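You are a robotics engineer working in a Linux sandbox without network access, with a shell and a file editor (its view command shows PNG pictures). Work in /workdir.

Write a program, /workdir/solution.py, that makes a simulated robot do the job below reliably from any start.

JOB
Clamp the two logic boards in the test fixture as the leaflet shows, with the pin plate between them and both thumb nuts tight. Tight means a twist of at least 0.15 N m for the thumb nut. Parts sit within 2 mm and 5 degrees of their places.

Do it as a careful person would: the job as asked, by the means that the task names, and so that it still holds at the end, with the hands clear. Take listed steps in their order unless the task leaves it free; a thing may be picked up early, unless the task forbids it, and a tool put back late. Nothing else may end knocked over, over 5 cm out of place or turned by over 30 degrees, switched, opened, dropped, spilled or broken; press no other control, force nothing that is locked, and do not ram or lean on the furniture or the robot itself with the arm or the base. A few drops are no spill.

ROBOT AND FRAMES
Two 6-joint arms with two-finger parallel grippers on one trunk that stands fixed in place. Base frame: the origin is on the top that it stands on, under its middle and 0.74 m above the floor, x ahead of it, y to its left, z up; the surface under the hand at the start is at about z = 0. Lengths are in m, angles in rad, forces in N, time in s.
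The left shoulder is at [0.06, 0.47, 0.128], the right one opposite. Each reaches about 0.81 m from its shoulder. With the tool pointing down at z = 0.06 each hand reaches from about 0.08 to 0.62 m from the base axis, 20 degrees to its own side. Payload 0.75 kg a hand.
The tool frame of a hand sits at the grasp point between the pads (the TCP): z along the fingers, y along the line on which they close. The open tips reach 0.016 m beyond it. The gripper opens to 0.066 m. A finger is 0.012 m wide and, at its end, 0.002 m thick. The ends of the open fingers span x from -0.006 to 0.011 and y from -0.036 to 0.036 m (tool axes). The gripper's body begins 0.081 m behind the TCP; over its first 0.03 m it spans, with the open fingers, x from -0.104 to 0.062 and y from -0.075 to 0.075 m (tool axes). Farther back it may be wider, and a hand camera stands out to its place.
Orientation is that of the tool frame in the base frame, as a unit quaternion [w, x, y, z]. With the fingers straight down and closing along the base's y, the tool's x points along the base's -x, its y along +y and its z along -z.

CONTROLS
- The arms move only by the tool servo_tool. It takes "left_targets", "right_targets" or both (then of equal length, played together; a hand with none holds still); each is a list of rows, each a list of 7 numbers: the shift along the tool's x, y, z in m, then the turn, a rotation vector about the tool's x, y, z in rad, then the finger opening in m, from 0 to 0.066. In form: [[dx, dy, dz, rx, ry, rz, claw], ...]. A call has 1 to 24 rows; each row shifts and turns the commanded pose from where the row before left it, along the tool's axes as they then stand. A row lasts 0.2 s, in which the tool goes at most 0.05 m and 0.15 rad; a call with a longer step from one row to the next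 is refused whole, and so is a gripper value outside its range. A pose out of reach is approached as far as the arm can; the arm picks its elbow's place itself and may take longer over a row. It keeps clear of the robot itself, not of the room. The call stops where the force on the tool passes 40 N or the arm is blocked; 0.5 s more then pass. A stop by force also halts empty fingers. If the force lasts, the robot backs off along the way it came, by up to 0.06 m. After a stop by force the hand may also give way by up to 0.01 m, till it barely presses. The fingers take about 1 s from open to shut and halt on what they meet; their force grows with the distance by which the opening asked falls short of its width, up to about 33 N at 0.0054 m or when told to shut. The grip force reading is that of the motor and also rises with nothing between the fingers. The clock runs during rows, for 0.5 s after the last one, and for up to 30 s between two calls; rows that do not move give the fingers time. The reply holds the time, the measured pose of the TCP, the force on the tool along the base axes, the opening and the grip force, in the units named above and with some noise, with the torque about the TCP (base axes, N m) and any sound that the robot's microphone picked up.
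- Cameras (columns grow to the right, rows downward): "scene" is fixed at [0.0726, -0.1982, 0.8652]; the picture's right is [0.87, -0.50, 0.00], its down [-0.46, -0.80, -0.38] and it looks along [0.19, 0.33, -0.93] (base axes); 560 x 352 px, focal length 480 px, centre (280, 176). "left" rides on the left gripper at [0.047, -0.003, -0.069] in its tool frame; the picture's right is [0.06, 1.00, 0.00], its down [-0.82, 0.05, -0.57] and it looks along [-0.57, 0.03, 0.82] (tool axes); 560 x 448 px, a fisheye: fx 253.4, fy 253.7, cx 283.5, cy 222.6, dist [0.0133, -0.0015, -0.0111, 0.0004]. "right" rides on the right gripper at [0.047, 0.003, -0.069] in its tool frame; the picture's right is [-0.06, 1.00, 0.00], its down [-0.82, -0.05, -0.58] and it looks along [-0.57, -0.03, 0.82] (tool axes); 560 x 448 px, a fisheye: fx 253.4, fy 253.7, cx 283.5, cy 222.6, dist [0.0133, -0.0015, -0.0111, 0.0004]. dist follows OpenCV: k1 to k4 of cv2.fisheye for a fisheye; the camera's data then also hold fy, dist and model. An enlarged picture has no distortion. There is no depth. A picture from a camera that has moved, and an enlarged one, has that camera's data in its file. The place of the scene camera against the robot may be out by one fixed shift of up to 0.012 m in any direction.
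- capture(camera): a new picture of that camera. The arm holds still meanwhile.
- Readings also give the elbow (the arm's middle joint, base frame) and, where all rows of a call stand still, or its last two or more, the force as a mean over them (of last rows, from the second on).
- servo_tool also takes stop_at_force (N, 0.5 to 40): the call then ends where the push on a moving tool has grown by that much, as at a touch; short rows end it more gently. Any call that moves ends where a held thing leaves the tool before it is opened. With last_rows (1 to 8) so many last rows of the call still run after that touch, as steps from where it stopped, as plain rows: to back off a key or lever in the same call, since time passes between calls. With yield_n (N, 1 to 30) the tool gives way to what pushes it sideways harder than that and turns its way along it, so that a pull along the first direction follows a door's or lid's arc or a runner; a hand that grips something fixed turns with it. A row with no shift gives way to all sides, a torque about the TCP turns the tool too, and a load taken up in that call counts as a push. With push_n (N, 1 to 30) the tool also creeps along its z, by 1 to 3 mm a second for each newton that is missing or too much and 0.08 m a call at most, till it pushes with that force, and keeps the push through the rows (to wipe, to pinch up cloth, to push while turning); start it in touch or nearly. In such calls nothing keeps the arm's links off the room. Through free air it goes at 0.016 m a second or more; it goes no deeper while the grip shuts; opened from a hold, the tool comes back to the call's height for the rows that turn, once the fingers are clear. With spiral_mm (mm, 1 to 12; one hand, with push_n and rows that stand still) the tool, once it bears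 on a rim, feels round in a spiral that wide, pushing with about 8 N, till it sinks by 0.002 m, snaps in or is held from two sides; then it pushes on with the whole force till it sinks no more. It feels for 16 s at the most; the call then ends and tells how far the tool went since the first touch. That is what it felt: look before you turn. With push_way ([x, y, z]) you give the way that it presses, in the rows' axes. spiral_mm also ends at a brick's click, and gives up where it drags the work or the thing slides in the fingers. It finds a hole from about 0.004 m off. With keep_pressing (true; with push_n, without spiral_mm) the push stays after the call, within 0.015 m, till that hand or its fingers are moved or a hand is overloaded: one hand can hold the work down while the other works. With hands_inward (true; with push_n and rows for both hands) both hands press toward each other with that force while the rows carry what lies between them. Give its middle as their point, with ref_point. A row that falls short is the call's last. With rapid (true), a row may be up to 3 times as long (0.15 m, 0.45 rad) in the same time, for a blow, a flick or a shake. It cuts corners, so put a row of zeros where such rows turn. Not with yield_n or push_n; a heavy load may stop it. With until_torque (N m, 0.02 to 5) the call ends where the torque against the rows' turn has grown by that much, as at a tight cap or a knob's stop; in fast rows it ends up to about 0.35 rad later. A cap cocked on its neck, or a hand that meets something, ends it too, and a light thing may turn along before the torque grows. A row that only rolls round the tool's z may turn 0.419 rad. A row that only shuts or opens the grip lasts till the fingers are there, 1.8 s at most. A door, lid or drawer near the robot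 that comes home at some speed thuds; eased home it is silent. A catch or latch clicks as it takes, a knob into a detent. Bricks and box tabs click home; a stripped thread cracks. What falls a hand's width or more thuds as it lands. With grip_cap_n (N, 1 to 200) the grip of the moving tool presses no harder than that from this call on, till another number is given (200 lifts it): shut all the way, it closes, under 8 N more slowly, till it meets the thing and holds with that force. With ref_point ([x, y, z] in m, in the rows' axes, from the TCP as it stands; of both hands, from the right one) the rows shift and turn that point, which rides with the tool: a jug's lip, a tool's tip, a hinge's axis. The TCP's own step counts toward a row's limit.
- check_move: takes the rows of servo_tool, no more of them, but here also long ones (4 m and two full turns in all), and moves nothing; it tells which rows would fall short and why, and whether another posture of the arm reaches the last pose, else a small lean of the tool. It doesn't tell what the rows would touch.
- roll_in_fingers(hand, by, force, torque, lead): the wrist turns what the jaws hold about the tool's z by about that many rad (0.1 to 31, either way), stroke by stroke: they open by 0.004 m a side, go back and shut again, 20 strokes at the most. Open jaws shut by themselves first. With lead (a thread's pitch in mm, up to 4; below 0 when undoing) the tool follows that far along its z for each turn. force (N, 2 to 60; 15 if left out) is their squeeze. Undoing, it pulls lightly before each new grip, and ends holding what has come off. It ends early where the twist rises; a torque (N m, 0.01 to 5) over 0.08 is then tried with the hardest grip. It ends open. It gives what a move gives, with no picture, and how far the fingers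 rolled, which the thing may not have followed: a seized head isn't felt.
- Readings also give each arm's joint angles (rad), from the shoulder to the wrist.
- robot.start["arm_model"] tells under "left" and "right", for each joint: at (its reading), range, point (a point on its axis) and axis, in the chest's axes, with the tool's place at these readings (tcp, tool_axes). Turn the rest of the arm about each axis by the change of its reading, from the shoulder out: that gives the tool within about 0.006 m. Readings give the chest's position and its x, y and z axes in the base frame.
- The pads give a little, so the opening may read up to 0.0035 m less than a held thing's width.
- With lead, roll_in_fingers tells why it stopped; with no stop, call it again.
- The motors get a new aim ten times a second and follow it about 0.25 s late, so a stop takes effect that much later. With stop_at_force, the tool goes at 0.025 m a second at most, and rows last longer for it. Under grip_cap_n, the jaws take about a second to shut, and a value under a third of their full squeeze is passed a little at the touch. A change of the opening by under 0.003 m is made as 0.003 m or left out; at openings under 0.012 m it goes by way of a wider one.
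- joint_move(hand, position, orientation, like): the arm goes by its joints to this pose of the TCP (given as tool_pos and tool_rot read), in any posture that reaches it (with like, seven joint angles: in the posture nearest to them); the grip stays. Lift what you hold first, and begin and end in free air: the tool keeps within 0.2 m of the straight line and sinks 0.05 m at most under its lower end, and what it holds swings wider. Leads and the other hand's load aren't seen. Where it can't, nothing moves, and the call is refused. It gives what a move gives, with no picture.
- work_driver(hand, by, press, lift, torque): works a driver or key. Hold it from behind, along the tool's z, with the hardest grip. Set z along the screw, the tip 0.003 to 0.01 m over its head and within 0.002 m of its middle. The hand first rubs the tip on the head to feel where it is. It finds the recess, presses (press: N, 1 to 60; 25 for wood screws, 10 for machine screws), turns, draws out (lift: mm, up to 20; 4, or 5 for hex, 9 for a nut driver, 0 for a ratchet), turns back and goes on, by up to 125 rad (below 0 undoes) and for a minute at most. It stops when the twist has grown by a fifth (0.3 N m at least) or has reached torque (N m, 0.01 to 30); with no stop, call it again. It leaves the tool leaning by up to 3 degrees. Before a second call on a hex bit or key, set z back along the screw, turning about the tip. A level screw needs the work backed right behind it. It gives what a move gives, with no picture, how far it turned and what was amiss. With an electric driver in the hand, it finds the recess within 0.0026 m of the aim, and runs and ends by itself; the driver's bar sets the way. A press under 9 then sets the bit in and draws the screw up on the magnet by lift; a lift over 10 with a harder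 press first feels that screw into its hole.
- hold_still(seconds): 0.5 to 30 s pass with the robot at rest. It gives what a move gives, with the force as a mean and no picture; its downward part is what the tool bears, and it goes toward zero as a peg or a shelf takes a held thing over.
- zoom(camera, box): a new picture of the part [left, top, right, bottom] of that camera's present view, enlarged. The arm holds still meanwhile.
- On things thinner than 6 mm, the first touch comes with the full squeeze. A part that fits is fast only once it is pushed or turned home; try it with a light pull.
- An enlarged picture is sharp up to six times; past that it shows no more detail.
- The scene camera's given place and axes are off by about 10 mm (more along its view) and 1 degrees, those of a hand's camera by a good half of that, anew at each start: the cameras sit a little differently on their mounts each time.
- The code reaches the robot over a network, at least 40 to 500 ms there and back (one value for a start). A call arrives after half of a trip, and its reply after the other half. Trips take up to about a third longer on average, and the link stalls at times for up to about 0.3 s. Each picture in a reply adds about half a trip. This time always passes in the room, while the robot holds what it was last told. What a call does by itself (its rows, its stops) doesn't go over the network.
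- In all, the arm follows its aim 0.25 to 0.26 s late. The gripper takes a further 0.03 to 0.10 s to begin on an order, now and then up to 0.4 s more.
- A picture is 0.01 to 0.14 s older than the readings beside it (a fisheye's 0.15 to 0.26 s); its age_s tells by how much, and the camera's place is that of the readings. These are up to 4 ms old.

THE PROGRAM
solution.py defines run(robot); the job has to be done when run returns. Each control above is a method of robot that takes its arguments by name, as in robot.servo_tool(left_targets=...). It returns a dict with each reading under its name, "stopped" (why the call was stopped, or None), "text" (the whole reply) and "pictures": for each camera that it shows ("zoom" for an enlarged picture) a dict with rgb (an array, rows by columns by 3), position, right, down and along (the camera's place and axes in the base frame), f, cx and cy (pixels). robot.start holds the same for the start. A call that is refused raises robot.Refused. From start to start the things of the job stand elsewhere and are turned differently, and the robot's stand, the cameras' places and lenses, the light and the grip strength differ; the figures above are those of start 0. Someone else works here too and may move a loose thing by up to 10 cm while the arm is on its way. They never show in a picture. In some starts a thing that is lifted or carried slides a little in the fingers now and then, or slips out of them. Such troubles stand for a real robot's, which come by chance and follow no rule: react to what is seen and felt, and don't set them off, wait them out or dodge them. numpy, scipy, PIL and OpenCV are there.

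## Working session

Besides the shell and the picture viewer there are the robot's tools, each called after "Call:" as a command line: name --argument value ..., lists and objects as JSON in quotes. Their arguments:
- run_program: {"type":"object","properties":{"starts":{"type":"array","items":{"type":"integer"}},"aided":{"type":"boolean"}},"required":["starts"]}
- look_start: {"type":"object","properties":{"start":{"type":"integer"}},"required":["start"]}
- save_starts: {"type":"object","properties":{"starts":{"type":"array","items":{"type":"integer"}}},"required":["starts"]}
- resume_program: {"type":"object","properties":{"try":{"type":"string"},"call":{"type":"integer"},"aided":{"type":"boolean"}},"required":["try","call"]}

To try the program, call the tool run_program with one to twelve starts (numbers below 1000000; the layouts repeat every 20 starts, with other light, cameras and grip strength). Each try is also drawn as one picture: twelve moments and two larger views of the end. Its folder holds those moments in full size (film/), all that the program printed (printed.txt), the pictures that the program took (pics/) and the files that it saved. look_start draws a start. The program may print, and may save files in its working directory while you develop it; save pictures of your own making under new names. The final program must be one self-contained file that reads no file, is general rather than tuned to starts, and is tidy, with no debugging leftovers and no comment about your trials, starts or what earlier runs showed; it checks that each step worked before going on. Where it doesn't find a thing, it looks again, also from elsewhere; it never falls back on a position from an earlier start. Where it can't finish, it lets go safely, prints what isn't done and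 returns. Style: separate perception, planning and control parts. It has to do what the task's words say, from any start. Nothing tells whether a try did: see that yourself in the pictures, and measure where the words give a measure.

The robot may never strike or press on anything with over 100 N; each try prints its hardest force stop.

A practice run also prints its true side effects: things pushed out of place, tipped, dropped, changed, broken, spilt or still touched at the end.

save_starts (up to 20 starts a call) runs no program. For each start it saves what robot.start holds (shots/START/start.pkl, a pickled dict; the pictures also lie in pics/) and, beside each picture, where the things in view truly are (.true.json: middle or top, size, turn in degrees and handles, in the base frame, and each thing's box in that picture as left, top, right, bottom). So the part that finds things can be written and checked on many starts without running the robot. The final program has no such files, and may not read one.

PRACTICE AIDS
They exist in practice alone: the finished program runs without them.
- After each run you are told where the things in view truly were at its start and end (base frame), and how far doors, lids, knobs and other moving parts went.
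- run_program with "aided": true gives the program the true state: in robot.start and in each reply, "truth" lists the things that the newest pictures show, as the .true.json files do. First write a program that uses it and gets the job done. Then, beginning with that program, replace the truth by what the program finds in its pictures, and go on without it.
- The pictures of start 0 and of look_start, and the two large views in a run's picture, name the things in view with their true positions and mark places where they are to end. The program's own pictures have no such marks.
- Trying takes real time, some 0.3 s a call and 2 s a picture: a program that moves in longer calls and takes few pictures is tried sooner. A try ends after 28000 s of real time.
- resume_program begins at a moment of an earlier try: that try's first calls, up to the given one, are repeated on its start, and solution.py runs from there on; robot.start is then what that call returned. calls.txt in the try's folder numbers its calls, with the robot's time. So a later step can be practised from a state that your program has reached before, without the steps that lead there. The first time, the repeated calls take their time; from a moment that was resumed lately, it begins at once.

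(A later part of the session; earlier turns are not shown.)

```bash
cd /workdir; cat src/10_perception.py | sed -n 330,640p; cat dev/topple.py; cat dev/debug.py; cat dev/exp6.py; cat dev/rollplan.py
```

```text
    return nut_shape(eye, 0.95, 11.2)


def nut_on_edge_shape(eye):
    """The outline of wheel and collar, and the bore if it shows. The nut's top faces along x."""
    lying = pose(rotation([0, np.pi / 2, 0]), (-10.25, 0, 12.8))
    eye = transform(inverse(lying), eye)
    rims = [circle(0, 0, z, radius, 64) + np.outer((0, 0, 1), (0, 0, way))
            for z, radius, way in ((15.6, 12.4, 1), (4.7, 12.4, -1), (0, 8, -1))]
    edge = np.vstack(rims + [flanks(0, 0, 6, 14, 12.8, eye, 14), flanks(0, 0, 0.5, 4, 8, eye, 4)])
    beside = edge[:, :1] + 0.2 * edge[:, 2:]
    x, y, z = np.moveaxis(beside + np.linspace(-30, 30, 80)[:, None] * (beside - eye) / np.linalg.norm(eye), 2, 0)
    groups = [(edge[~((z > 0) & (z < 15.6) & (np.hypot(x, y) < np.where(z < 4.7, 8, 12.4))).any(1)], TINTS['brass'], 1)]
    if abs(eye[2] - 8) > 0.35 * np.linalg.norm(eye):
        groups.append((circle(0, 0, 16 * (eye[2] > 8), 3.32, 24), BORE, -1))
    return [(edge @ lying[:3, :3].T + np.outer((1, 0, 0), lying[:3, 3]), *look) for edge, *look in groups]


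@dataclass(frozen=True)
class Part:
    name: str
    tint: str
    shape: object
    size: tuple             # length, width and height
    turns: int              # in how many ways round it looks the same; 0 for a round thing
    seat: float             # height of its underside in the fixture
    guide_top: float        # height of the tips of the pins or studs that take it
    ledge: float            # height of what lies under the fingers there
    grip_height: float      # height of the fingers' ends over its underside
    rough: float = 0.0
    fallen: bool = False


DECK, PLATE_TOP, PIN_TOP, BAR_TOP, STUD_TOP = np.array([20.35, 37.8, 46.8, 49.6, 57.6]) * MM
GREEN = Part('green logic board', 'green', board_shape('green', ((-20, -2), (2, 20))),
             (68 * MM, 30 * MM, 3.6 * MM), 1, 28.0 * MM, PIN_TOP, DECK, -4.0 * MM)
PLATE = Part('pin plate', 'beige', plate_shape,
             (76 * MM, 38 * MM, 6 * MM), 1, 31.8 * MM, PIN_TOP, DECK, -3.5 * MM)
BLUE = Part('blue logic board', 'blue', board_shape('blue', ((-20, 8), (11, 20))),
            (68 * MM, 30 * MM, 3.6 * MM), 1, 37.8 * MM, PIN_TOP, PLATE_TOP, -2.5 * MM)
BAR = Part('pressure bar', 'red', bar_shape,
           (128 * MM, 32 * MM, 8 * MM), 2, 41.6 * MM, STUD_TOP, PLATE_TOP, -1.5 * MM)
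NUT = Part('thumb nut', 'brass', nut_shape,
           (26 * MM, 26 * MM, 16 * MM), 0, BAR_TOP, STUD_TOP, BAR_TOP, 3.5 * MM, rough=0.3 * MM)
UPTURNED_NUT = replace(NUT, shape=upturned_nut_shape, seat=0.0, fallen=True)
NUT_ON_EDGE = replace(UPTURNED_NUT, shape=nut_on_edge_shape, size=(26 * MM,) * 3, turns=1, grip_height=6 * MM)
BLOCK = Part("fixture's block", 'beige', None, (62 * MM, 24 * MM, 28 * MM), 2, 0, 0, 0, 0)


@dataclass(eq=False)
class Thing:
    part: Part
    frame: np.ndarray

    def lies_like(self, other, leeway):
        return (self.part is other.part and apart(self.frame, other.frame) < leeway
                and np.linalg.norm(difference(self.frame, other.frame)[3:]) < 15 * DEG)


def hull(part, margin=0.0):
    """The corners of a prism round a part."""
    length, width, height = part.size
    corners = list(product((-1, 1), repeat=2)) if part.turns else circle(0, 0, 0, 1.02)[:, 0, :2]
    return np.array([(x * (length / 2 + margin), y * (width / 2 + margin), z)
                     for x, y in corners for z in (0, height)])


def pad_for(part):
    """The pad on which a flat part is laid out."""
    return replace(part, name='pad', size=(0.65 * part.size[0], 0.65 * part.size[1], 8 * MM))


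def middle_of(part, frame):
    return transform(frame, (0, 0, part.size[2] / 2))


def facing(part, frame, like):
    """Of the poses in which a part looks the same, the one that is turned most like another."""
    turn = wrap(yaw_of(like) - yaw_of(frame))
    return frame @ flat(yaw=turn - wrap(turn, 2 * np.pi / part.turns) if part.turns else turn)


def colour_masks(rgb, tint):
    """Where a colour shows, allowing for glare on metal and for beige that the light bleaches."""
    red, green, blue = np.moveaxis(np.maximum(rgb, 1), -1, 0)
    yellow = (red < 1.55 * green) & (red > 0.93 * green)
    if tint == 'red':
        return [(red > 1.5 * green) & (green < 1.35 * blue) & (red - green > 25)]
    if tint == 'beige':
        yellow &= green < 1.8 * blue
        return [yellow & (green > 1.1 * blue) & (green > 85) & (red - blue > 25),
                yellow & (green > 1.02 * blue) & (green > 140)]
    mask = {'green': (green > 1.2 * red) & (green > 1.1 * blue) & (green - red > 12),
            'blue': (blue > 1.22 * red) & (blue > 1.12 * green) & (blue - red > 18),
            'brass': yellow & (green > 1.65 * blue) & (green - blue > 18)}[tint]
    glare = rgb.min(2) > 1.55 * np.median(green[green > 1] if green.max() > 1 else green)
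    return [mask | glare & (cv2.dilate(mask.astype(np.uint8), np.ones((13, 13))) > 0), mask]


def spot(view, ground, part, extent, on_edge=False):
    """Level poses, in the frame `ground`, of the patches that have the part's colour and size.

    A part that stands on edge may show as a mere strip.
    """
    length, width, height = part.size
    cell, gaps = 1.0 * MM, 7 if part.tint in ('green', 'blue') else 3
    xs, ys = (np.arange(low, high, cell) for low, high in extent)
    rgb, seen = view.unwarp(view.rgb, ground @ flat(z=0.8 * height), xs, ys)
    patches = []
    for mask in colour_masks(rgb * seen[..., None], part.tint):
        mask = cv2.morphologyEx(mask.astype(np.uint8), cv2.MORPH_CLOSE, np.ones((gaps, gaps)))
        for contour in cv2.findContours(mask, cv2.RETR_EXTERNAL, cv2.CHAIN_APPROX_SIMPLE)[0]:
            (column, row), sides, angle = cv2.minAreaRect(contour)
            long, short = (max(sides) + 1) * cell, (min(sides) + 1) * cell
            misfit = max(abs(np.log(long / length)), np.log(short / width), 0 if on_edge else np.log(width / short))
            if misfit < 0.45:
                yaw = wrap((angle + 90 * (sides[0] < sides[1])) * DEG, np.pi)
                patches.append((misfit, flat(xs[0] + column * cell, ys[0] + row * cell, 0, yaw)))
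    found = []
    for _, frame in sorted(patches, key=lambda patch: patch[0]):
        if all(apart(frame, other) > width / 2 for other in found):
            found.append(frame)
    return found


def fit_part(view, part, guesses):
    """The best fit from these guesses, each tried as it is, then shifted, then also tilted."""
    best, steps = None, np.arange(-10, 10.1)
    for trial, tilt in enumerate([(0, 0), (0, 0), (22, 0), (-22, 0), (0, 22), (0, -22)]):
        for guess in guesses:
            frame = tilted(guess, tilt, part.size[2])
            if trial:
                frame = best_shift(view, frame, part.shape(inverse(frame)[:3, 3] / MM), steps, steps, (0, -4, 4))
            fit = fit_shape(view, part.shape, frame, (5 if trial else 2.5) * MM, rough=part.rough)
            best = fit if fit.beats(best) else best
        if best.holds() and best.share > 0.8:
            break
    return best


def find_part(view, part, guess):
    """A part near a level guess. It may lie higher, tilted or end for end."""
    patches = spot(view, guess, part, ((-0.09, 0.09), (-0.09, 0.09)))
    if not patches:
        return None
    patch = guess @ min(patches, key=lambda frame: np.hypot(*frame[:2, 3]))
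    eye_height = inverse(patch)[2, 3]
    guesses = [pose(patch[:3, :3], patch[:3, 3] * (1 - rise / eye_height)) @ flat(yaw=yaw * DEG)
               for rise, yaw in product((0, 35 * MM), range(0, 360, 30) if part is NUT_ON_EDGE else [0])]
    fit = fit_part(view, part, guesses)
    if part.turns == 1:
        turned = fit_part(view, part, [fit.frame @ flat(yaw=np.pi)])
        fit = turned if turned.beats(fit) else fit
    return fit if fit.holds() else None


def shows_mark(view, frame):
    """Whether the dark line on a nut's top is seen."""
    rings = np.array([circle(0, 0, 16, radius, 360)[:, 0] for radius in range(5, 11)])
    shade = sample(view.channel(BORE), view.project(transform(frame, rings * MM))).mean(0)
    return (shade < 0.88 * np.minimum(np.roll(shade, 10), np.roll(shade, -10))).any()


def find_nut(view, guess):
    """A nut near a level guess, whichever way up: the part that stands for that way, and its fit or None."""
    for part, most_tilt in ((NUT, 50 * DEG), (UPTURNED_NUT, 25 * DEG), (NUT_ON_EDGE, 25 * DEG)):
        fit = find_part(view, part, guess)
        if fit and tilt_of(inverse(guess) @ fit.frame) < most_tilt and (part.fallen or shows_mark(view, fit.frame)):
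            return part, fit
    return NUT, None


# --------------------------------------------------------------------------------------
# The fixture
# --------------------------------------------------------------------------------------

def block_shape(eye):
    return [(outline(rectangle(-31.05, 31.05, 12.1, 27.85), eye, 20.2), TINTS['beige'], 1)]


def fixture_shape(covered):
    """The fixture's edges that stay in sight with these parts on it."""
    def shape(eye):
        screws = [(x, y) for x in (-58, 58) for y in (-32, 32)]
        groups = [(np.vstack([circle(x, y, 20.4, 2.24, 12) for x, y in screws]), GREY, 1),
                  (np.vstack([circle(x, y, 20.7, 0.8, 6) for x, y in screws]), GREY, -1)]
        if not covered:
            groups += block_shape(eye)
        if BAR not in covered:
            groups.append((np.vstack([circle(x, 0, 41.6, 7.03, 32) for x in (-STUD_X, STUD_X)]), GREY, 0))
        return groups + [(np.vstack([circle(x, 0, 57.6, 2.02, 16) for x in (-STUD_X, STUD_X)]), GREY, 0)]
    return shape


class Lettering:
    """The lettering on the fixture's deck, learnt from one picture and found again in others."""
    CELL = 0.2 * MM
    XS, YS = np.arange(-50, 50, 0.2) * MM, np.arange(-42, 42, 0.2) * MM
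    HALF = (25, 18)

    def __init__(self, view, frame):
        image, seen = self._deck(view, frame)
        self.patches = []
        for y, span in ((-29, 30), (27, 15)):
            for x in range(-span, span + 1, 5):
                column, row = np.searchsorted(self.XS, x * MM), np.searchsorted(self.YS, y * MM)
                window = self._window(column, row, 0)
                if seen[window].all() and image[window].std() > 6:
                    self.patches.append((column, row, image[window]))

    @classmethod
    def _deck(cls, view, frame):
        image, seen = view.unwarp(view.channel(GREY), frame @ flat(z=DECK), cls.XS, cls.YS)
        return cv2.GaussianBlur(image, (0, 0), 1.2), seen

    @classmethod
    def _window(cls, column, row, margin):
        wide, high = cls.HALF[0] + margin, cls.HALF[1] + margin
        return slice(row - high, row + high + 1), slice(column - wide, column + wide + 1)

    @classmethod
    def reads_forward(cls, view, frame):
        """Whether the longer line lies at -y, as it does when the frame is the right way round."""
        image, _ = cls._deck(view, frame)
        ends = (np.abs(cls.XS) > 22 * MM) & (np.abs(cls.XS) < 33 * MM)
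        near, far = (np.median(image[np.abs(cls.YS - y) < 2 * MM][:, ends].std(1)) for y in (-29 * MM, 29 * MM))
        return near > far

    def match(self, view, frame, reach):
        image, seen = self._deck(view, frame)
        margin = int(1.5 * reach / self.CELL)
        points, targets, sought = [], [], 0
        for column, row, patch in self.patches:
            lines = np.flatnonzero(seen[self._window(column, row, 0)].all(1))
            if len(lines) < 0.6 * len(patch):
                continue
            sought += 1
            around = image[self._window(column, row, margin)][lines[0]:lines[-1] + 1 + 2 * margin]
            score = cv2.matchTemplate(around, patch[lines[0]:lines[-1] + 1], cv2.TM_CCOEFF_NORMED)
            j, i = np.unravel_index(np.argmax(score), score.shape)
            if score[j, i] < 0.7 or min(i, j) == 0 or max(i, j) == 2 * margin:
                continue
            shift = [k - margin + 0.5 * (a - c) / min(a - 2 * b + c, -1e-9)
                     for k, (a, b, c) in ((i, score[j, i - 1:i + 2]), (j, score[j - 1:j + 2, i]))]
            points.append((self.XS[column], self.YS[row], DECK))
            targets.append(np.add(points[-1], np.r_[shift, 0] * self.CELL))
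        points, targets = np.reshape(points, (-1, 3)), np.reshape(targets, (-1, 3))
        pixels = view.project(transform(frame, targets))
        copies = 4
        return Matches(np.repeat(points, copies, 0), np.repeat(pixels, copies, 0),
                       np.tile(np.eye(2), (len(points) * copies // 2, 1)), sought * copies)


def acquire_fixture(view, guess):
    """The bare fixture, from a rough pose that may be tilted and the wrong way round."""
    best, shape, steps = None, fixture_shape(()), np.arange(-3, 3.1, 0.5)
    for tilt in sorted(product((0, -3.5, 3.5, -7, 7), repeat=2), key=np.linalg.norm)[:21]:
        frame = fit_shape(view, block_shape, tilted(guess, tilt, DECK), 5 * MM, (30 * MM, 0.4 * DEG)).frame
        frame = best_shift(view, frame, shape(inverse(frame)[:3, 3] / MM), steps, steps, 3 * steps)
        fit = fit_shape(view, shape, frame, 2 * MM)
        if best is None or fit.share > best.share:
            best = fit
        if best.share > 0.85:
            break
    turn = 0 if Lettering.reads_forward(view, best.frame) else np.pi
    return fit_shape(view, shape, best.frame @ flat(yaw=turn), 1 * MM)


def topmost(placed):
    """The flat part that lies uppermost in the fixture, or None."""
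    return next((thing.part for thing in placed[::-1] if thing.part.turns), None)


def track_fixture(view, lettering, guess, placed, tilt):
    """The fixture with these things on it, from a pose that is right to some millimetres and about this tilt."""
    shape, top = fixture_shape([thing.part for thing in placed]), topmost(placed)
    eye = inverse(guess)[:3, 3] / MM
    groups = shape(eye)
    if top is not None:
        seat = np.array([(0, 0, top.seat / MM), (0, 0, 0), (0, 0, 0)])
        groups += [(edge + seat, *look) for edge, *look in top.shape(eye - seat[0])]
    hidden, best, steps = view.hidden, None, np.arange(-9, 9.1)
    for yaw, rise in product((0, 1.5, -1.5), (0, 3, -3)):
        view.hidden = hidden
        frame = best_shift(view, guess @ flat(z=rise * MM, yaw=yaw * DEG), groups, steps, steps, 0)
        for thing in placed:
            height = thing.frame[2, 3] + thing.part.size[2]
            view.hide(transform(frame @ thing.frame, hull(thing.part, 1 * MM)), height / MM)
        for reach in (2.5 * MM, 1.2 * MM):
            fit = fit_shape(view, shape, frame, reach, (6 * MM, tilt), landmarks=lettering.match(view, frame, reach))
            frame = fit.frame
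        best = fit if fit.beats(best) else best
        if best.holds(25) and best.share > 0.85:
            break
    return best
# ---- development: lets the nuts fall several times, so that they topple ----
ATTEMPTS=40
_COUNT={}
_thread_on=Job.thread_on
def _thread_on2(s,plan,lowest):
    hand,part=plan.hand,plan.thing.part
    key=len(s.to_do);k=_COUNT.get(key,0)
    if part is not NUT or k>=_DROPS: return _thread_on(s,plan,lowest)
    _COUNT[key]=k+1
    rng=np.random.default_rng(int(abs(s.hands[0].robot.start['left_tool_pos'][0])*1e4)+10*key+k)
    side=-1 if hand.side=='left' else 1
    if k%2==0:
        for _ in range(200):
            x,y,yaw=side*rng.uniform(20,190),rng.uniform(-20,90),rng.uniform(0,360)
            t=hand.fixture@flat(x*MM,y*MM,32*MM)@grip_pose(NUT,yaw*DEG,-rng.uniform(58,72)*DEG)
            if cramping(t,hand.fixture)<=0 and transform(t,GRIPPER_BODY)[:,2].min()>hand.ground+22*MM and np.isfinite(strain(hand,[t,raised(t,.08)])): break
        else: raise Trouble('INJECT found no place')
        what=f'leaning at {x:.0f} {y:.0f} {yaw:.0f}'
    else:
        x,y=side*rng.uniform(15,80),rng.uniform(-10,55)
        t=hand.fixture@flat(x*MM,y*MM,74*MM)@plan.goal@inverse(s.held);t[:2,3]=transform(hand.fixture,(x*MM,y*MM,0))[:2]
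        what=f'upright at {x:.0f} {y:.0f}'
    _say('INJECT',what)
    hand.travel(t);hand.set_opening(part.size[1]+10*MM);hand.robot.hold_still(seconds=1);hand.lift(30*MM);hand.set_opening(0)
    s.tried=s.tried[-1:]
    raise Trouble('INJECTED '+what)
_DROPS=2
Job.thread_on=_thread_on2
# ---- development logger (not part of the final program) ----
import pickle as _pickle, traceback as _tb, inspect as _inspect
_LOG=[];_PICS=[];_N=[0];_OUT=open('trace.txt','w')
np.set_printoptions(suppress=True,precision=1,linewidth=200)
def _say(*a): print(*a,file=_OUT,flush=True)
def _d6(a,b): return difference(a,b)/np.repeat([MM,DEG],3)
def _where(): return '/'.join(f.function for f in _inspect.stack(0)[2:7][::-1] if not f.function.startswith(('_','<','w_','persist','move','mount')))
_REPLAY=None
_CALLS=[];_MOVES=[]
def _pack(r): return {**{k:v for k,v in r.items() if k not in('pictures','truth')},'pictures':{c:{**{k:v for k,v in p.items() if k!='rgb'},'png':cv2.imencode('.png',np.asarray(p['rgb'],np.uint8))[1]} for c,p in r.get('pictures',{}).items()}}
def _unpack(r): return {**r,'pictures':{c:{**p,'rgb':cv2.imdecode(p['png'],1)} for c,p in r['pictures'].items()}}
class _Proxy:
    def __init__(s,r):
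        s.r=r;s.Refused=r.Refused;s.old=[]
        if _REPLAY:
            calls=_pickle.load(open(f'/workdir/runs/{_REPLAY[0]}/log.pkl','rb'))[2];s.start=_unpack(calls[0][2]);s.old=calls[1:_REPLAY[1]+1]
        else: s.start=r.start
        _CALLS.append(('start',{},_pack(s.start)))
    def __getattr__(s,n):
        def w_(**k):
            if s.old:
                e=s.old.pop(0);assert e[0]==n,(e[0],n,_N[0]);out=_unpack(e[2])
                if not s.old: _say('=========== live')
            else:
                try: out=getattr(s.r,n)(**k)
                except s.Refused as e: _say('REFUSED',n,e);raise
            _N[0]+=1;_CALLS.append((n,k,_pack(out)))
            extra=[l for l in out['text'].split('\n') if not l.startswith(('chest','left_','right_','clock','left joints','right joints'))]
            if n not in('servo_tool','zoom','capture','joint_move'):
                h=k.get('hand','left');_say(f'[{_N[0]}]',n,k,'->',extra,[out.get(h+x) for x in('_tool_pos','_ft_force','_moment','_grip_width','_joint angles')],out.get('clock'))
            elif n in('servo_tool','joint_move') and extra: _say(f'[{_N[0]}]  TEXT',extra)
            return out
        return w_
_vi=View.__init__
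def _view_init(s,picture,gain):
    _vi(s,picture,gain);s.k=len(_PICS);s.call=_N[0]
    ps=_CALLS[-1][2]['pictures'];_PICS.append((next((p for p in ps.values() if np.array_equal(p['position'],picture['position'])),None),gain))
View.__init__=_view_init
def _wrap(name):
    f=globals()[name]
    def w_(view,*a,**k):
        hid=cv2.imencode('.png',view.hidden)[1];out=f(view,*a,**k)
        args=[(x.name+('' if not x.fallen else ' S' if x.turns else ' D')) if isinstance(x,Part) else [(p.part.name,p.frame) for p in x] if isinstance(x,(list,tuple)) and len(x) and isinstance(x[0],Thing) else list(x) if isinstance(x,list) else x.patches if isinstance(x,Lettering) else x for x in a]
        guess=a[1][0] if name=='fit_part' else next(x for x in a if isinstance(x,np.ndarray))
        _LOG.append((name,view.k,hid,args,k,(out.frame,out.support,out.share),_where()))
        _say(f'  #{len(_LOG)-1} pic{view.k}@{view.call} {_where()}:{name} {args[0] if name=="fit_part" else ""} {_d6(guess,out.frame)} n={out.support} share={out.share:.2f}')
        return out
    globals()[name]=w_
for _n in ('fit_part','track_fixture','acquire_fixture','find_tool'): _wrap(_n)
_go=Arm.go
def _go2(s,target,*a,**k):
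    r0=s.reading;q0=s.joints
    try:
        _go(s,target,*a,**k);_MOVES.append((s.side,_where(),q0,s.chain.solve(target),s.chain.follow(s.command,s.joints),s.joints,np.hypot(*(s.reading[:2,3]-s.chain.shoulder[:2])),s.reading,target,k.get('free',True),s.force))
    finally: _say(f'[{_N[0]}] {s.side[0]} {_where()} step {gap(r0,target)[:3]*1e3} miss {gap(target,s.reading)[:3]*1e3} F {s.force} p {s.pressing:.1f} w {s.width*1e3:.1f}')
Arm.go=_go2
_so=Arm.set_opening
def _so2(s,*a,**k):
    _so(s,*a,**k);_say(f'[{_N[0]}] {s.side[0]} opening {a} -> {s.width*1e3:.1f} g {_CALLS[-1][2][s.side+"_grasp_force"]} F {s.force}')
Arm.set_opening=_so2
_sight=Bench.sight
def _sight2(s,hand,part,*a,**k):
    f=_sight(s,hand,part,*a,**k);rel=inverse(hand.fixture)@f
    _say(f'  == {part.name} in fixture {rel[:3,3]*1e3} tilt {rel[:2,2]/DEG} yaw {yaw_of(rel)/DEG:.1f} | fixture {hand.fixture[:3,3]*1e3} {yaw_of(hand.fixture)/DEG:.1f} lean {rotation_vector(hand.lean)/DEG} | in hand {(inverse(hand.tool)@f)[:3,3]*1e3}')
    return f
Bench.sight=_sight2
_roll=Arm.roll
def _roll2(s,angle,*a,**k):
    out=_roll(s,angle,*a,**k)
    _say(f'[{_N[0]}] {s.side[0]} {_where()} roll {angle:.2f} -> q6 {s.wrist:.2f} twist {s.twist:.3f} pos {s.reading[:3,3]*1e3} F {s.force} w {s.width*1e3:.1f}');return out
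Arm.roll=_roll2
_follow=Bench.follow
def _follow2(s,hand,part,*a,**k):
    f=_follow(hand,part,*a,**k);rel=inverse(hand.fixture)@f
    if 'sight' not in _where(): _say(f'  -- {part.name} in fixture {rel[:3,3]*1e3} tilt {rel[:2,2]/DEG} | in hand {(inverse(hand.tool)@f)[:3,3]*1e3}')
    return f
Bench.follow=_follow2
_print=print
def print(*a,**k):
    if 'file' not in k: _say('PRINT',*a)
    _print(*a,**k)
_run=run
def run(robot):
    try: _run(_Proxy(robot))
    except BaseException: _say(_tb.format_exc());raise
    finally: _pickle.dump((_PICS,_LOG,_CALLS,_MOVES),open('log.pkl','wb'))
_cs=choose_shove
def choose_shove(plan,things,earlier):
    w=_cs(plan,things,earlier);f=plan.thing.frame
    _say('WAY',f'len {w.length*1e3:.0f} open {w.opening*1e3:.0f} cost {w.cost*1e3:.1f}',f[:3,:3].T@w.way*10,'near',[(inverse(f)@t.frame)[:2,3]*1e3 for t in things if apart(t.frame,f)<.07]);return w
_REPLAY=('051_start5',286)
class _Stop(Exception): pass
def _snap(hand,tag):
    hand.look(transform(hand.tool,FINGER_SPACE*(1.4,.6,1.4)))
    other=hand.robot.zoom(camera='scene',box=_box(hand))
    _say('SNAP',tag,_N[0],'pitch',np.arcsin(hand.tool[2,0])/DEG,hand.tool[:3,3]*1e3,hand.force)
def _box(hand):
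    p=hand.robot.start['pictures']['scene'];v=View(p,1);return v.box_round(transform(inverse(v.given),hand.tool[:3,3]+np.array(list(product((-1,1),repeat=3)))*.035))
def _roll_over(s,plan):
    s.take(plan);live=_N[0]>=286
    hand,tool=plan.hand,plan.hand.fixture@plan.goal@plan.grip
    if live: _snap(hand,'taken')
    hand.travel(tool@flat(z=-25*MM))
    if live: _snap(hand,'over')
    hand.lower(tool)
    if live: _snap(hand,'down')
    s.held=None
    hand.set_opening(clear_opening(NUT))
    if live: _snap(hand,'open')
    hand.lift(25*MM)
    if live: _snap(hand,'lifted');raise _Stop
    s.bench.loose.append(Thing(NUT,flat(*transform(tool,(0,0,TIP_REACH))[:2],hand.ground)))
Job.roll_over=_roll_over
_run2=run
def run(robot):
    try: _run2(robot)
    except _Stop: pass
exec(open('/workdir/dev/lib.py').read())
import time
class R: pass
r=R();r.start=pickle.load(open('/workdir/shots/0/start.pkl','rb'))
hands=[Hand(r,x) for x in ('right','left')]
for c in ((.155,-.025),(.155,.025),(.205,-.025),(.205,.025),(.18,0)):
    for h in hands: h.fixture=flat(c[0],c[1],0.006,-np.pi/2)
    pads=[Thing(pad_for(p),flat(c[0]+dx,c[1]+dy,0.014,a*DEG)) for p,dx,dy,a in ((GREEN,-.02,.15,-104),(PLATE,-.033,-.145,-69),(BLUE,.067,-.15,-12),(BAR,.065,.17,-81))]
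    for h in hands:
        t=time.time();p=clearing(h,pads);f=h.fixture@p
        tools=[f@grip_pose(NUT_ON_EDGE,0,x) for x in (GRIP_PITCH,RELEASE_PITCH)]
        print(c,h.side,p[:2,3]*1e3,round(yaw_of(f)/DEG),'room',round(room_at([f[:3,3]],h.fixture,pads)*1e3),[round(cramping(x,h.fixture)*1e3) for x in tools],[round(into_trunk(x)*1e3) for x in tools],[h.chain.solve(x) for x in tools],round(time.time()-t,1))
    if len(sys.argv)>1:
      for part,x,y,yaws in ((UPTURNED_NUT,0,95,[0]),(UPTURNED_NUT,97,0,[0]),(UPTURNED_NUT,0,55,[0]),(NUT_ON_EDGE,0,95,range(0,360,45)),(NUT_ON_EDGE,-76,0,[0,90,180]),(NUT_ON_EDGE,121,-17,range(0,360,90))):
        for yaw in yaws:
            th=Thing(part,hands[0].fixture@flat(x*MM,y*MM,0,yaw*DEG))
            try:
                p=choose_plan(hands,[th],[],pads,[]);tool=th.frame@p.grip
                print('   ','S' if part.turns else 'D',x,y,yaw,p.hand.side,'roll',round(tilt_of(p.goal)/DEG),'into',round(cramping(tool,p.hand.fixture)*1e3,1),round(into_trunk(tool)*1e3), 'body x',round((transform(tool,GRIPPER_BODY)[:,0].max()-c[0])*1e3))
            except Trouble as e: print('   ',x,y,yaw,e)
      sys.argv.pop()
```

```bash
cd /workdir; cat dev/tr.sh; ls runs | tail -8; for r in 051_start2 051_start5 051_start7; do echo == $r; grep -n "PRINT\|INJECT" runs/$r/trace.txt | awk '{$1=$1};1' | cut -c1-110 | uniq -f1 | head -60; done
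```

```text
#!/bin/bash
sed -e 's/fit_part//; s/track_fixture/TF/; s/thread_on/T/; s/ logic board//; s/pressure //; s/thumb //;s/  */ /g; s/\[ /[/g' /workdir/runs/$1/trace.txt
049_start18
049_start2
049_start8
050_start2
051_start2
051_start5
051_start7
052_start5
== 051_start2
236:INJECT leaning at 108 73 298
239:PRINT thumb nut: the right arm stopped in row 7 (right hand): the held thing left the tool; the commanded 
259:INJECT upright at -23 33
266:PRINT thumb nut: INJECTED upright at -23 33
506:PRINT thumb nut: there was no room for the fingers
544:PRINT thumb nut: it had fallen over
692:PRINT thumb nut: it does not stay where it was seen
966:PRINT thumb nut: it sits badly in the fingers
1030:PRINT thumb nut: it does not stay where it was seen
1061:PRINT thumb nut: it sits badly in the fingers
1139:PRINT thumb nut: it does not stay where it was seen
1326:PRINT thumb nut: it had fallen over
1348:INJECT leaning at -98 13 157
1356:PRINT thumb nut: INJECTED leaning at -98 13 157
1381:INJECT upright at -64 1
1388:PRINT thumb nut: INJECTED upright at -64 1
1422:PRINT thumb nut: it had fallen over
1460:PRINT thumb nut: servo_tool was refused: row 6 steps farther than a row can; nothing moved
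1527:PRINT Gave up: the thumb nut would not go on. Not done: thumb nut
== 051_start5
213:PRINT thumb nut: lost sight of the thumb nut
232:INJECT leaning at 139 88 352
240:PRINT thumb nut: INJECTED leaning at 139 88 352
265:INJECT upright at -30 46
272:PRINT thumb nut: INJECTED upright at -30 46
309:PRINT thumb nut: it had fallen over
770:PRINT thumb nut: the left arm fell short
811:PRINT thumb nut: it had fallen over
909:PRINT thumb nut: there was no room for the fingers
1074:PRINT thumb nut: it sits badly in the fingers
1095:PRINT thumb nut: lost sight of the thumb nut
1171:PRINT thumb nut: it does not stay where it was seen
1232:PRINT thumb nut: it sits badly in the fingers
1298:PRINT thumb nut: lost sight of the thumb nut
1337:PRINT thumb nut: it had fallen over
1630:INJECT leaning at -83 26 226
1638:PRINT thumb nut: INJECTED leaning at -83 26 226
1669:PRINT thumb nut: it had fallen over
1729:PRINT thumb nut: it sits badly in the fingers
1814:PRINT thumb nut: lost sight of the thumb nut
1896:PRINT thumb nut: it does not stay where it was seen
2250:PRINT thumb nut: it had fallen over
2269:INJECT upright at -42 36
2276:PRINT thumb nut: INJECTED upright at -42 36
2321:PRINT thumb nut: lost sight of the thumb nut
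2366:PRINT thumb nut: it sits badly in the fingers
2458:PRINT thumb nut: it had fallen over
2662:PRINT Done: the boards are clamped and both thumb nuts are tight.
== 051_start7
178:PRINT pressure bar: the left arm stopped in row 6 (left hand): the held thing left the tool; the commanded
242:INJECT leaning at 89 20 77
250:PRINT thumb nut: INJECTED leaning at 89 20 77
254:PRINT thumb nut: servo_tool was refused: row 6 steps farther than a row can; nothing moved
369:PRINT Gave up: the thumb nut would not go on. Not done: thumb nut, thumb nut
```

```bash
cd /workdir; dev/tr.sh 051_start2 | sed -n 505,600p | cut -c1-190
```

```text
[455] l take/make_room/lift step [0. 0. 25.] miss [1.5 -3.7 3.6] F [0.2 -0.1 -1.9] p -3.3 w 0.0
PRINT nut: there was no room for the fingers
[456] l run/run/let_go/rise step [0. 0. 25.7] miss [1.1 -2.7 3.2] F [-0.2 -0.6 -2.6] p -4.0 w 0.0
[458] l approach/search/vantages/travel step [40.2 106.9 181.1] miss [-0.2 0. 0. ] F [1.5 0.1 -1.6] p -3.0 w 65.5
 #112 pic112@460 search/identify/find_nut/find_part: nut [10.5 -2.3 -35.4 4.9 0.2 0.6] n=115 share=0.68
 #113 pic112@460 search/identify/find_nut/find_part: nut D [10.9 -2.9 -27.2 1.2 -9.1 -2.1] n=113 share=0.78
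[461] l approach/use/travel step [80.2 230. -40. ] miss [-0.4 1. 0. ] F [2.6 -1.1 0.3] p 0.0 w 65.5
[463] r approach/travel step [-112.4 321.9 -147. ] miss [0.3 0.3 -1.2] F [-2.5 -3.4 0.2] p 0.0 w 66.0
 #114 pic113@464 approach/identify/find_nut/find_part: nut [0.1 0.2 1.2 2.3 16.4 -0.5] n=122 share=0.73
 #115 pic113@464 approach/identify/find_nut/find_part: nut D [-6.4 2.4 17.4 -0.6 1.2 0. ] n=141 share=0.84
[466] r approach/use/travel step [113.6 -322.5 149.3] miss [-0.9 -0.2 1.2] F [1.5 0.1 -0.9] p -1.1 w 66.0
[468] l approach/travel step [-119.9 -333.4 -144.8] miss [1.7 1.2 -1.6] F [-0.8 3.8 -0.9] p 0.0 w 65.5
 #116 pic114@469 approach/identify/find_nut/find_part: nut [1. -0.3 -9.8 1.5 10. -0. ] n=121 share=0.72
 #117 pic114@469 approach/identify/find_nut/find_part: nut D [1.8 -0.2 -4.2 0.8 2.1 0. ] n=134 share=0.80
[470] l approach/travel step [-7.4 8. 1.6] miss [2.1 -0.2 0.9] F [1.3 -4.7 0. ] p 0.9 w 65.5
 #118 pic115@471 approach/identify/find_nut/find_part: nut [-2.2 -2.6 -14.2 2.9 0.8 0.1] n=118 share=0.70
 #119 pic115@471 approach/identify/find_nut/find_part: nut D [-0.2 -0.3 -1. 1.4 -1.1 0. ] n=134 share=0.80
[472] l roll_over/take/reach/settle step [-2.9 0.3 -56.7] miss [0.8 -0.6 -1. ] F [-0.4 0.3 1.3] p 0.0 w 37.5
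 #120 pic116@473 roll_over/take/follow: nut D [-1.1 1.3 3.1 -0.1 -0.4 0.1] n=137 share=0.82
 -- nut in fixture [-23.7 66.8 -5.7] tilt [-0.6 -1.7] | in hand [-4.5 -1.8 43.9]
[474] l roll_over/take/straddle/lower step [-3.1 2. -4.4] miss [0.6 0.8 -0.9] F [0.9 -5.2 -0.8] p -2.1 w 37.5
[475] l roll_over/take/straddle/lower step [0.2 -0.9 -2.8] miss [-0.1 0.2 0.7] F [0.4 -2. 0.9] p -0.4 w 37.5
[476] l roll_over/take/straddle/lower step [0.8 -0.2 -4.3] miss [0.2 0.7 -0.9] F [-0.3 0.3 1.7] p 0.4 w 37.5
[477] l roll_over/take/straddle/lower step [0.6 -0.7 -2.8] miss [-0.2 0.5 -0.9] F [-0.3 -0.1 0.2] p -1.1 w 37.5
[478] l roll_over/take/straddle/lower step [0.9 -0.6 -2.7] miss [0.7 0.8 -0.8] F [-0.2 0.3 0.7] p -0.6 w 37.5
[479] l roll_over/take/straddle/lower step [0.1 -0.8 -2.9] miss [0.3 -0.5 -1.2] F [0.7 0.7 1.5] p 0.2 w 37.5
[480] l roll_over/take/straddle/settle step [0.3 0.5 -1.7] miss [-0.8 0.4 -0.4] F [-0.3 -0.8 2.5] p 1.2 w 37.5
[481] l roll_over/take/straddle/settle step [0.8 -0.4 0. ] miss [0. 0.3 0.1] F [-1.2 3.1 -0.3] p -1.6 w 37.5
[482] l opening (0,) -> 23.9 g 32.7 F [-0.2 -0.7 -0.3]
[483] l roll_over/take/lift step [0. 0. 15.] miss [-0.3 0.3 -0.8] F [0. -1.4 -2.6] p -3.9 w 23.9
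 #121 pic117@484 roll_over/take/follow: nut D [-0.2 0.7 1.1 1.1 0.7 -0. ] n=95 share=0.81
 -- nut in fixture [-24.7 67.2 9.6] tilt [0. -2.8] | in hand [-0. -0.2 17.4]
[485] l roll_over/travel/rise step [0. 0. 68.3] miss [0.1 0.8 -2.4] F [1.4 -0.5 -1.8] p -3.1 w 23.9
[486] l roll_over/travel step [-12.8 123.9 2.4] miss [1.5 1.1 -1.1] F [2.1 -2.6 -1.4] p -2.7 w 23.9
[487] l roll_over/travel step [-1.5 -1.1 -62. ] miss [0.7 0.3 0.2] F [0.7 -0.3 0.7] p 0.0 w 23.9
[488] l roll_over/lower step [-2.8 -0.5 -2.3] miss [0.6 -0.4 1. ] F [1.5 0.2 -0.1] p -0.8 w 23.9
[489] l roll_over/lower step [-3.2 0.3 -3.6] miss [3.5 -0.2 3.2] F [3.4 -0.5 12.1] p 11.4 w 23.9
[490] l opening (0.038000000000000006,) -> 38.0 g 0.0 F [0.3 -0.4 0.2]
[491] l roll_over/draw_back/lift step [0. 0. 25.] miss [0.5 0. -1.1] F [0.2 -0.1 -2.6] p -3.3 w 38.0
PRINT nut: it had fallen over
[492] l run/run/let_go/rise step [0. 0. 41.6] miss [0.6 0.2 -1.5] F [0.1 0. -1.3] p -2.0 w 38.0
[494] l approach/travel step [-27.9 -1.8 1.5] miss [0. 0.6 0.6] F [1.4 -2.1 -0.9] p -1.6 w 66.0
 #122 pic118@495 approach/identify/find_nut/find_part: nut [0.1 0.8 -7.1 -7.9 2.5 0.1] n=143 share=0.85
 #123 pic118@495 approach/identify/find_nut/find_part: nut D [0.4 1.8 -2.9 -0.1 -0.3 0. ] n=151 share=0.90
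[496] l approach/travel step [-3.5 15.5 -0.6] miss [-0.1 0.3 1.7] F [0.5 -2.2 0.2] p -0.5 w 66.0
 #124 pic119@497 approach/identify/find_nut/find_part: nut [7. -0.7 -7. 0.2 -0.2 0. ] n=111 share=0.66
 #125 pic119@497 approach/identify/find_nut/find_part: nut D [6.6 -0.7 -2.7 -0. 0.8 0. ] n=157 share=0.93
[498] l roll_over/take/reach/settle step [8.5 3.9 -59.8] miss [0.8 0.2 0.3] F [-1.5 -0.2 1.6] p 0.0 w 38.0
 #126 pic120@499 roll_over/take/follow: nut D [3.9 0.5 1.7 -0.8 -1.2 -0.5] n=143 share=0.85
 -- nut in fixture [-162.9 43.5 -4. ] tilt [-0.2 -0.6] | in hand [15.3 2.6 39.4]
[500] l roll_over/take/straddle/lower step [-2.6 9.7 -11. ] miss [0.6 -0.2 1. ] F [-0.7 -0.5 1.4] p -0.2 w 38.0
[501] l roll_over/take/straddle/lower step [0.5 -1.7 -4. ] miss [0.7 -0.2 0.6] F [-0.1 1.4 0.8] p -0.8 w 38.0
[502] l roll_over/take/straddle/lower step [0.4 -1.6 -3.5] miss [0. -0.2 0.8] F [-0.9 0.8 0.8] p -0.8 w 38.0
[503] l roll_over/take/straddle/lower step [1.1 -1.7 -3.8] miss [-0.2 -0. 0.5] F [-1.1 1.4 0.3] p -1.3 w 38.0
[504] l roll_over/take/straddle/lower step [1.2 -1.8 -3.5] miss [0.1 -0.6 1.5] F [-1.1 2. 1.5] p -0.1 w 38.0
[505] l roll_over/take/straddle/settle step [0.8 -0.9 -4. ] miss [0.9 -1.6 2.8] F [-2.5 4.6 7.7] p 6.1 w 38.0
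[506] l opening (0.029,) -> 29.2 g 0.9 F [0.6 0.7 0.7]
[507] l opening (0,) -> 24.2 g 32.8 F [0.5 0.5 -0.3]
[508] l roll_over/take/lift step [0. 0. 15.] miss [-0.3 0.2 1. ] F [0.1 -0.8 -2.3] p -3.9 w 24.2
 #127 pic121@509 roll_over/take/follow: nut D [0.5 -0.6 0.5 -1.8 -1.9 -0. ] n=103 share=0.88
 -- nut in fixture [-163.2 45.3 12.6] tilt [-2.3 -2.6] | in hand [5.2 0.1 18.6]
[510] l roll_over/travel/rise step [0. 0. 64.3] miss [-1. 1.4 0.6] F [-0.1 -0.4 -2.2] p -3.8 w 24.2
[512] l roll_over/travel step [18.4 -19.6 -0.6] miss [0.7 -0.9 0.1] F [-1.3 2. -1.1] p -2.7 w 24.2
[513] l roll_over/travel step [-0.7 0.9 -63.2] miss [0.3 0.2 -1.5] F [-0.2 -0.7 1.3] p 0.0 w 24.2
[514] l roll_over/lower step [-3.3 -0.4 -1.5] miss [0.2 0.1 -1.7] F [0.7 0.1 1.1] p -0.2 w 24.2
[515] l roll_over/lower step [-2.7 -0.2 -0.8] miss [0.7 -0.1 -1.4] F [2.4 -2.1 0.7] p -0.6 w 24.2
[516] l roll_over/lower step [-3.1 -0.1 -1. ] miss [2.2 0.4 0.2] F [2.5 0.5 2.3] p 1.0 w 24.2
[517] l roll_over/lower step [-4.7 -0.5 -2.7] miss [4.3 0.3 2.1] F [4. 1.7 10.3] p 9.0 w 23.9
[518] l opening (0.038000000000000006,) -> 38.0 g 0.0 F [-0.9 1.1 1.2]
[519] l roll_over/draw_back/lift step [0. 0. 25.] miss [0. 1.1 -2.4] F [0.3 -0.4 -1.8] p -3.1 w 38.0
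PRINT nut: it had fallen over
[520] l run/run/let_go/rise step [0. 0. 48.8] miss [0.4 -0.2 -2.2] F [0.3 -0.2 -2.6] p -3.9 w 38.0
[522] l approach/travel step [-21.8 -2. 2.2] miss [0. 0.9 -0.5] F [1.4 -2.5 -1.5] p -2.8 w 66.0
 #128 pic122@523 approach/identify/find_nut/find_part: nut [0.1 -0.9 -6.9 7.7 4.4 -0.2] n=141 share=0.84
 #129 pic122@523 approach/identify/find_nut/find_part: nut D [0.7 -2.1 -3.1 -0.3 0.4 -0. ] n=152 share=0.90
[524] l approach/use/travel step [165.7 197.3 145.3] miss [-0.6 -0.1 0.2] F [-2.5 0.5 -1.9] p -3.2 w 66.0
[526] r approach/travel step [-165.9 467.7 -149.3] miss [-0.4 1.1 -0.4] F [-0.5 -5.9 -1. ] p 0.0 w 66.0
 #130 pic123@527 approach/identify/find_nut/find_part: nut [0.3 0.7 -10.9 -0.5 0.2 -0. ] n=142 share=1.00
 #131 pic123@527 approach/identify/find_nut/find_part: nut D [0.5 0.7 -6.7 0.8 -1.1 0. ] n=144 share=1.00
[529] r approach/use/travel step [167.2 -468.6 148.5] miss [-0.8 0.3 -2. ] F [-0.7 -0.8 -2.8] p -1.8 w 66.0
[531] l approach/travel step [-153. -202.1 -145. ] miss [-0.5 1.1 -0.6] F [0.1 0.5 -0.3] p 0.0 w 66.0
 #132 pic124@532 approach/identify/find_nut/find_part: nut [-0.7 1.8 -1.1 1.2 0.6 -0. ] n=102 share=0.83
 #133 pic124@532 approach/identify/find_nut/find_part: nut D [-0.7 1.9 -0.3 2. 1.1 0. ] n=117 share=0.94
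[533] l approach/travel step [-12.8 20.1 0.6] miss [-1.7 -2.4 1.2] F [0.8 -2. -0.7] p -0.4 w 66.0
 #134 pic125@534 approach/identify/find_nut/find_part: nut [0.6 -0.2 -1.6 -1. -3.3 -0. ] n=144 share=1.00
 #135 pic125@534 approach/identify/find_nut/find_part: nut D [-0.1 -0.1 1.8 -0.4 -0.8 -0. ] n=144 share=1.00
[535] l roll_over/take/reach/settle step [3.6 2.6 -58.8] miss [-0.1 0.4 0.2] F [-0.6 -0.3 0.6] p 0.0 w 38.0
 #136 pic126@536 roll_over/take/follow: nut D [2.1 1.7 1.1 -0. -0.6 -0. ] n=144 share=1.00
 -- nut in fixture [-168.1 42. -7.1] tilt [-0.5 -1.3] | in hand [-13.8 -1.5 43.7]
[537] l roll_over/take/straddle/lower step [-9. 1.2 -9.7] miss [1.2 -0. -0. ] F [-0.6 -0.7 1.7] p 1.1 w 38.0
[538] l roll_over/take/straddle/lower step [0.8 0. -3.2] miss [-0.4 -0.8 0.1] F [-0.1 0. 1.4] p 0.8 w 38.0
[539] l roll_over/take/straddle/lower step [2.3 0.8 -3.3] miss [-0.7 0.1 -0.6] F [0.1 0.4 0.6] p 0.0 w 38.0
[540] l roll_over/take/straddle/lower step [2.7 -0.1 -2.6] miss [-0.6 -0.5 -0.2] F [0.4 0.7 0.2] p -0.4 w 38.0
[541] l roll_over/take/straddle/lower step [2.5 0.5 -3. ] miss [0.2 -0.7 0.7] F [-0.5 1.3 0.7] p 0.1 w 38.0
[542] l roll_over/take/straddle/lower step [1.8 0.6 -3.9] miss [-0.5 0.1 0.2] F [-0.2 0.4 0.7] p 0.1 w 38.0
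[543] l roll_over/take/straddle/settle step [2.1 -0.1 -2.8] miss [-0.7 -0.1 -0.4] F [0.2 2.1 -0.2] p -0.8 w 38.0
```

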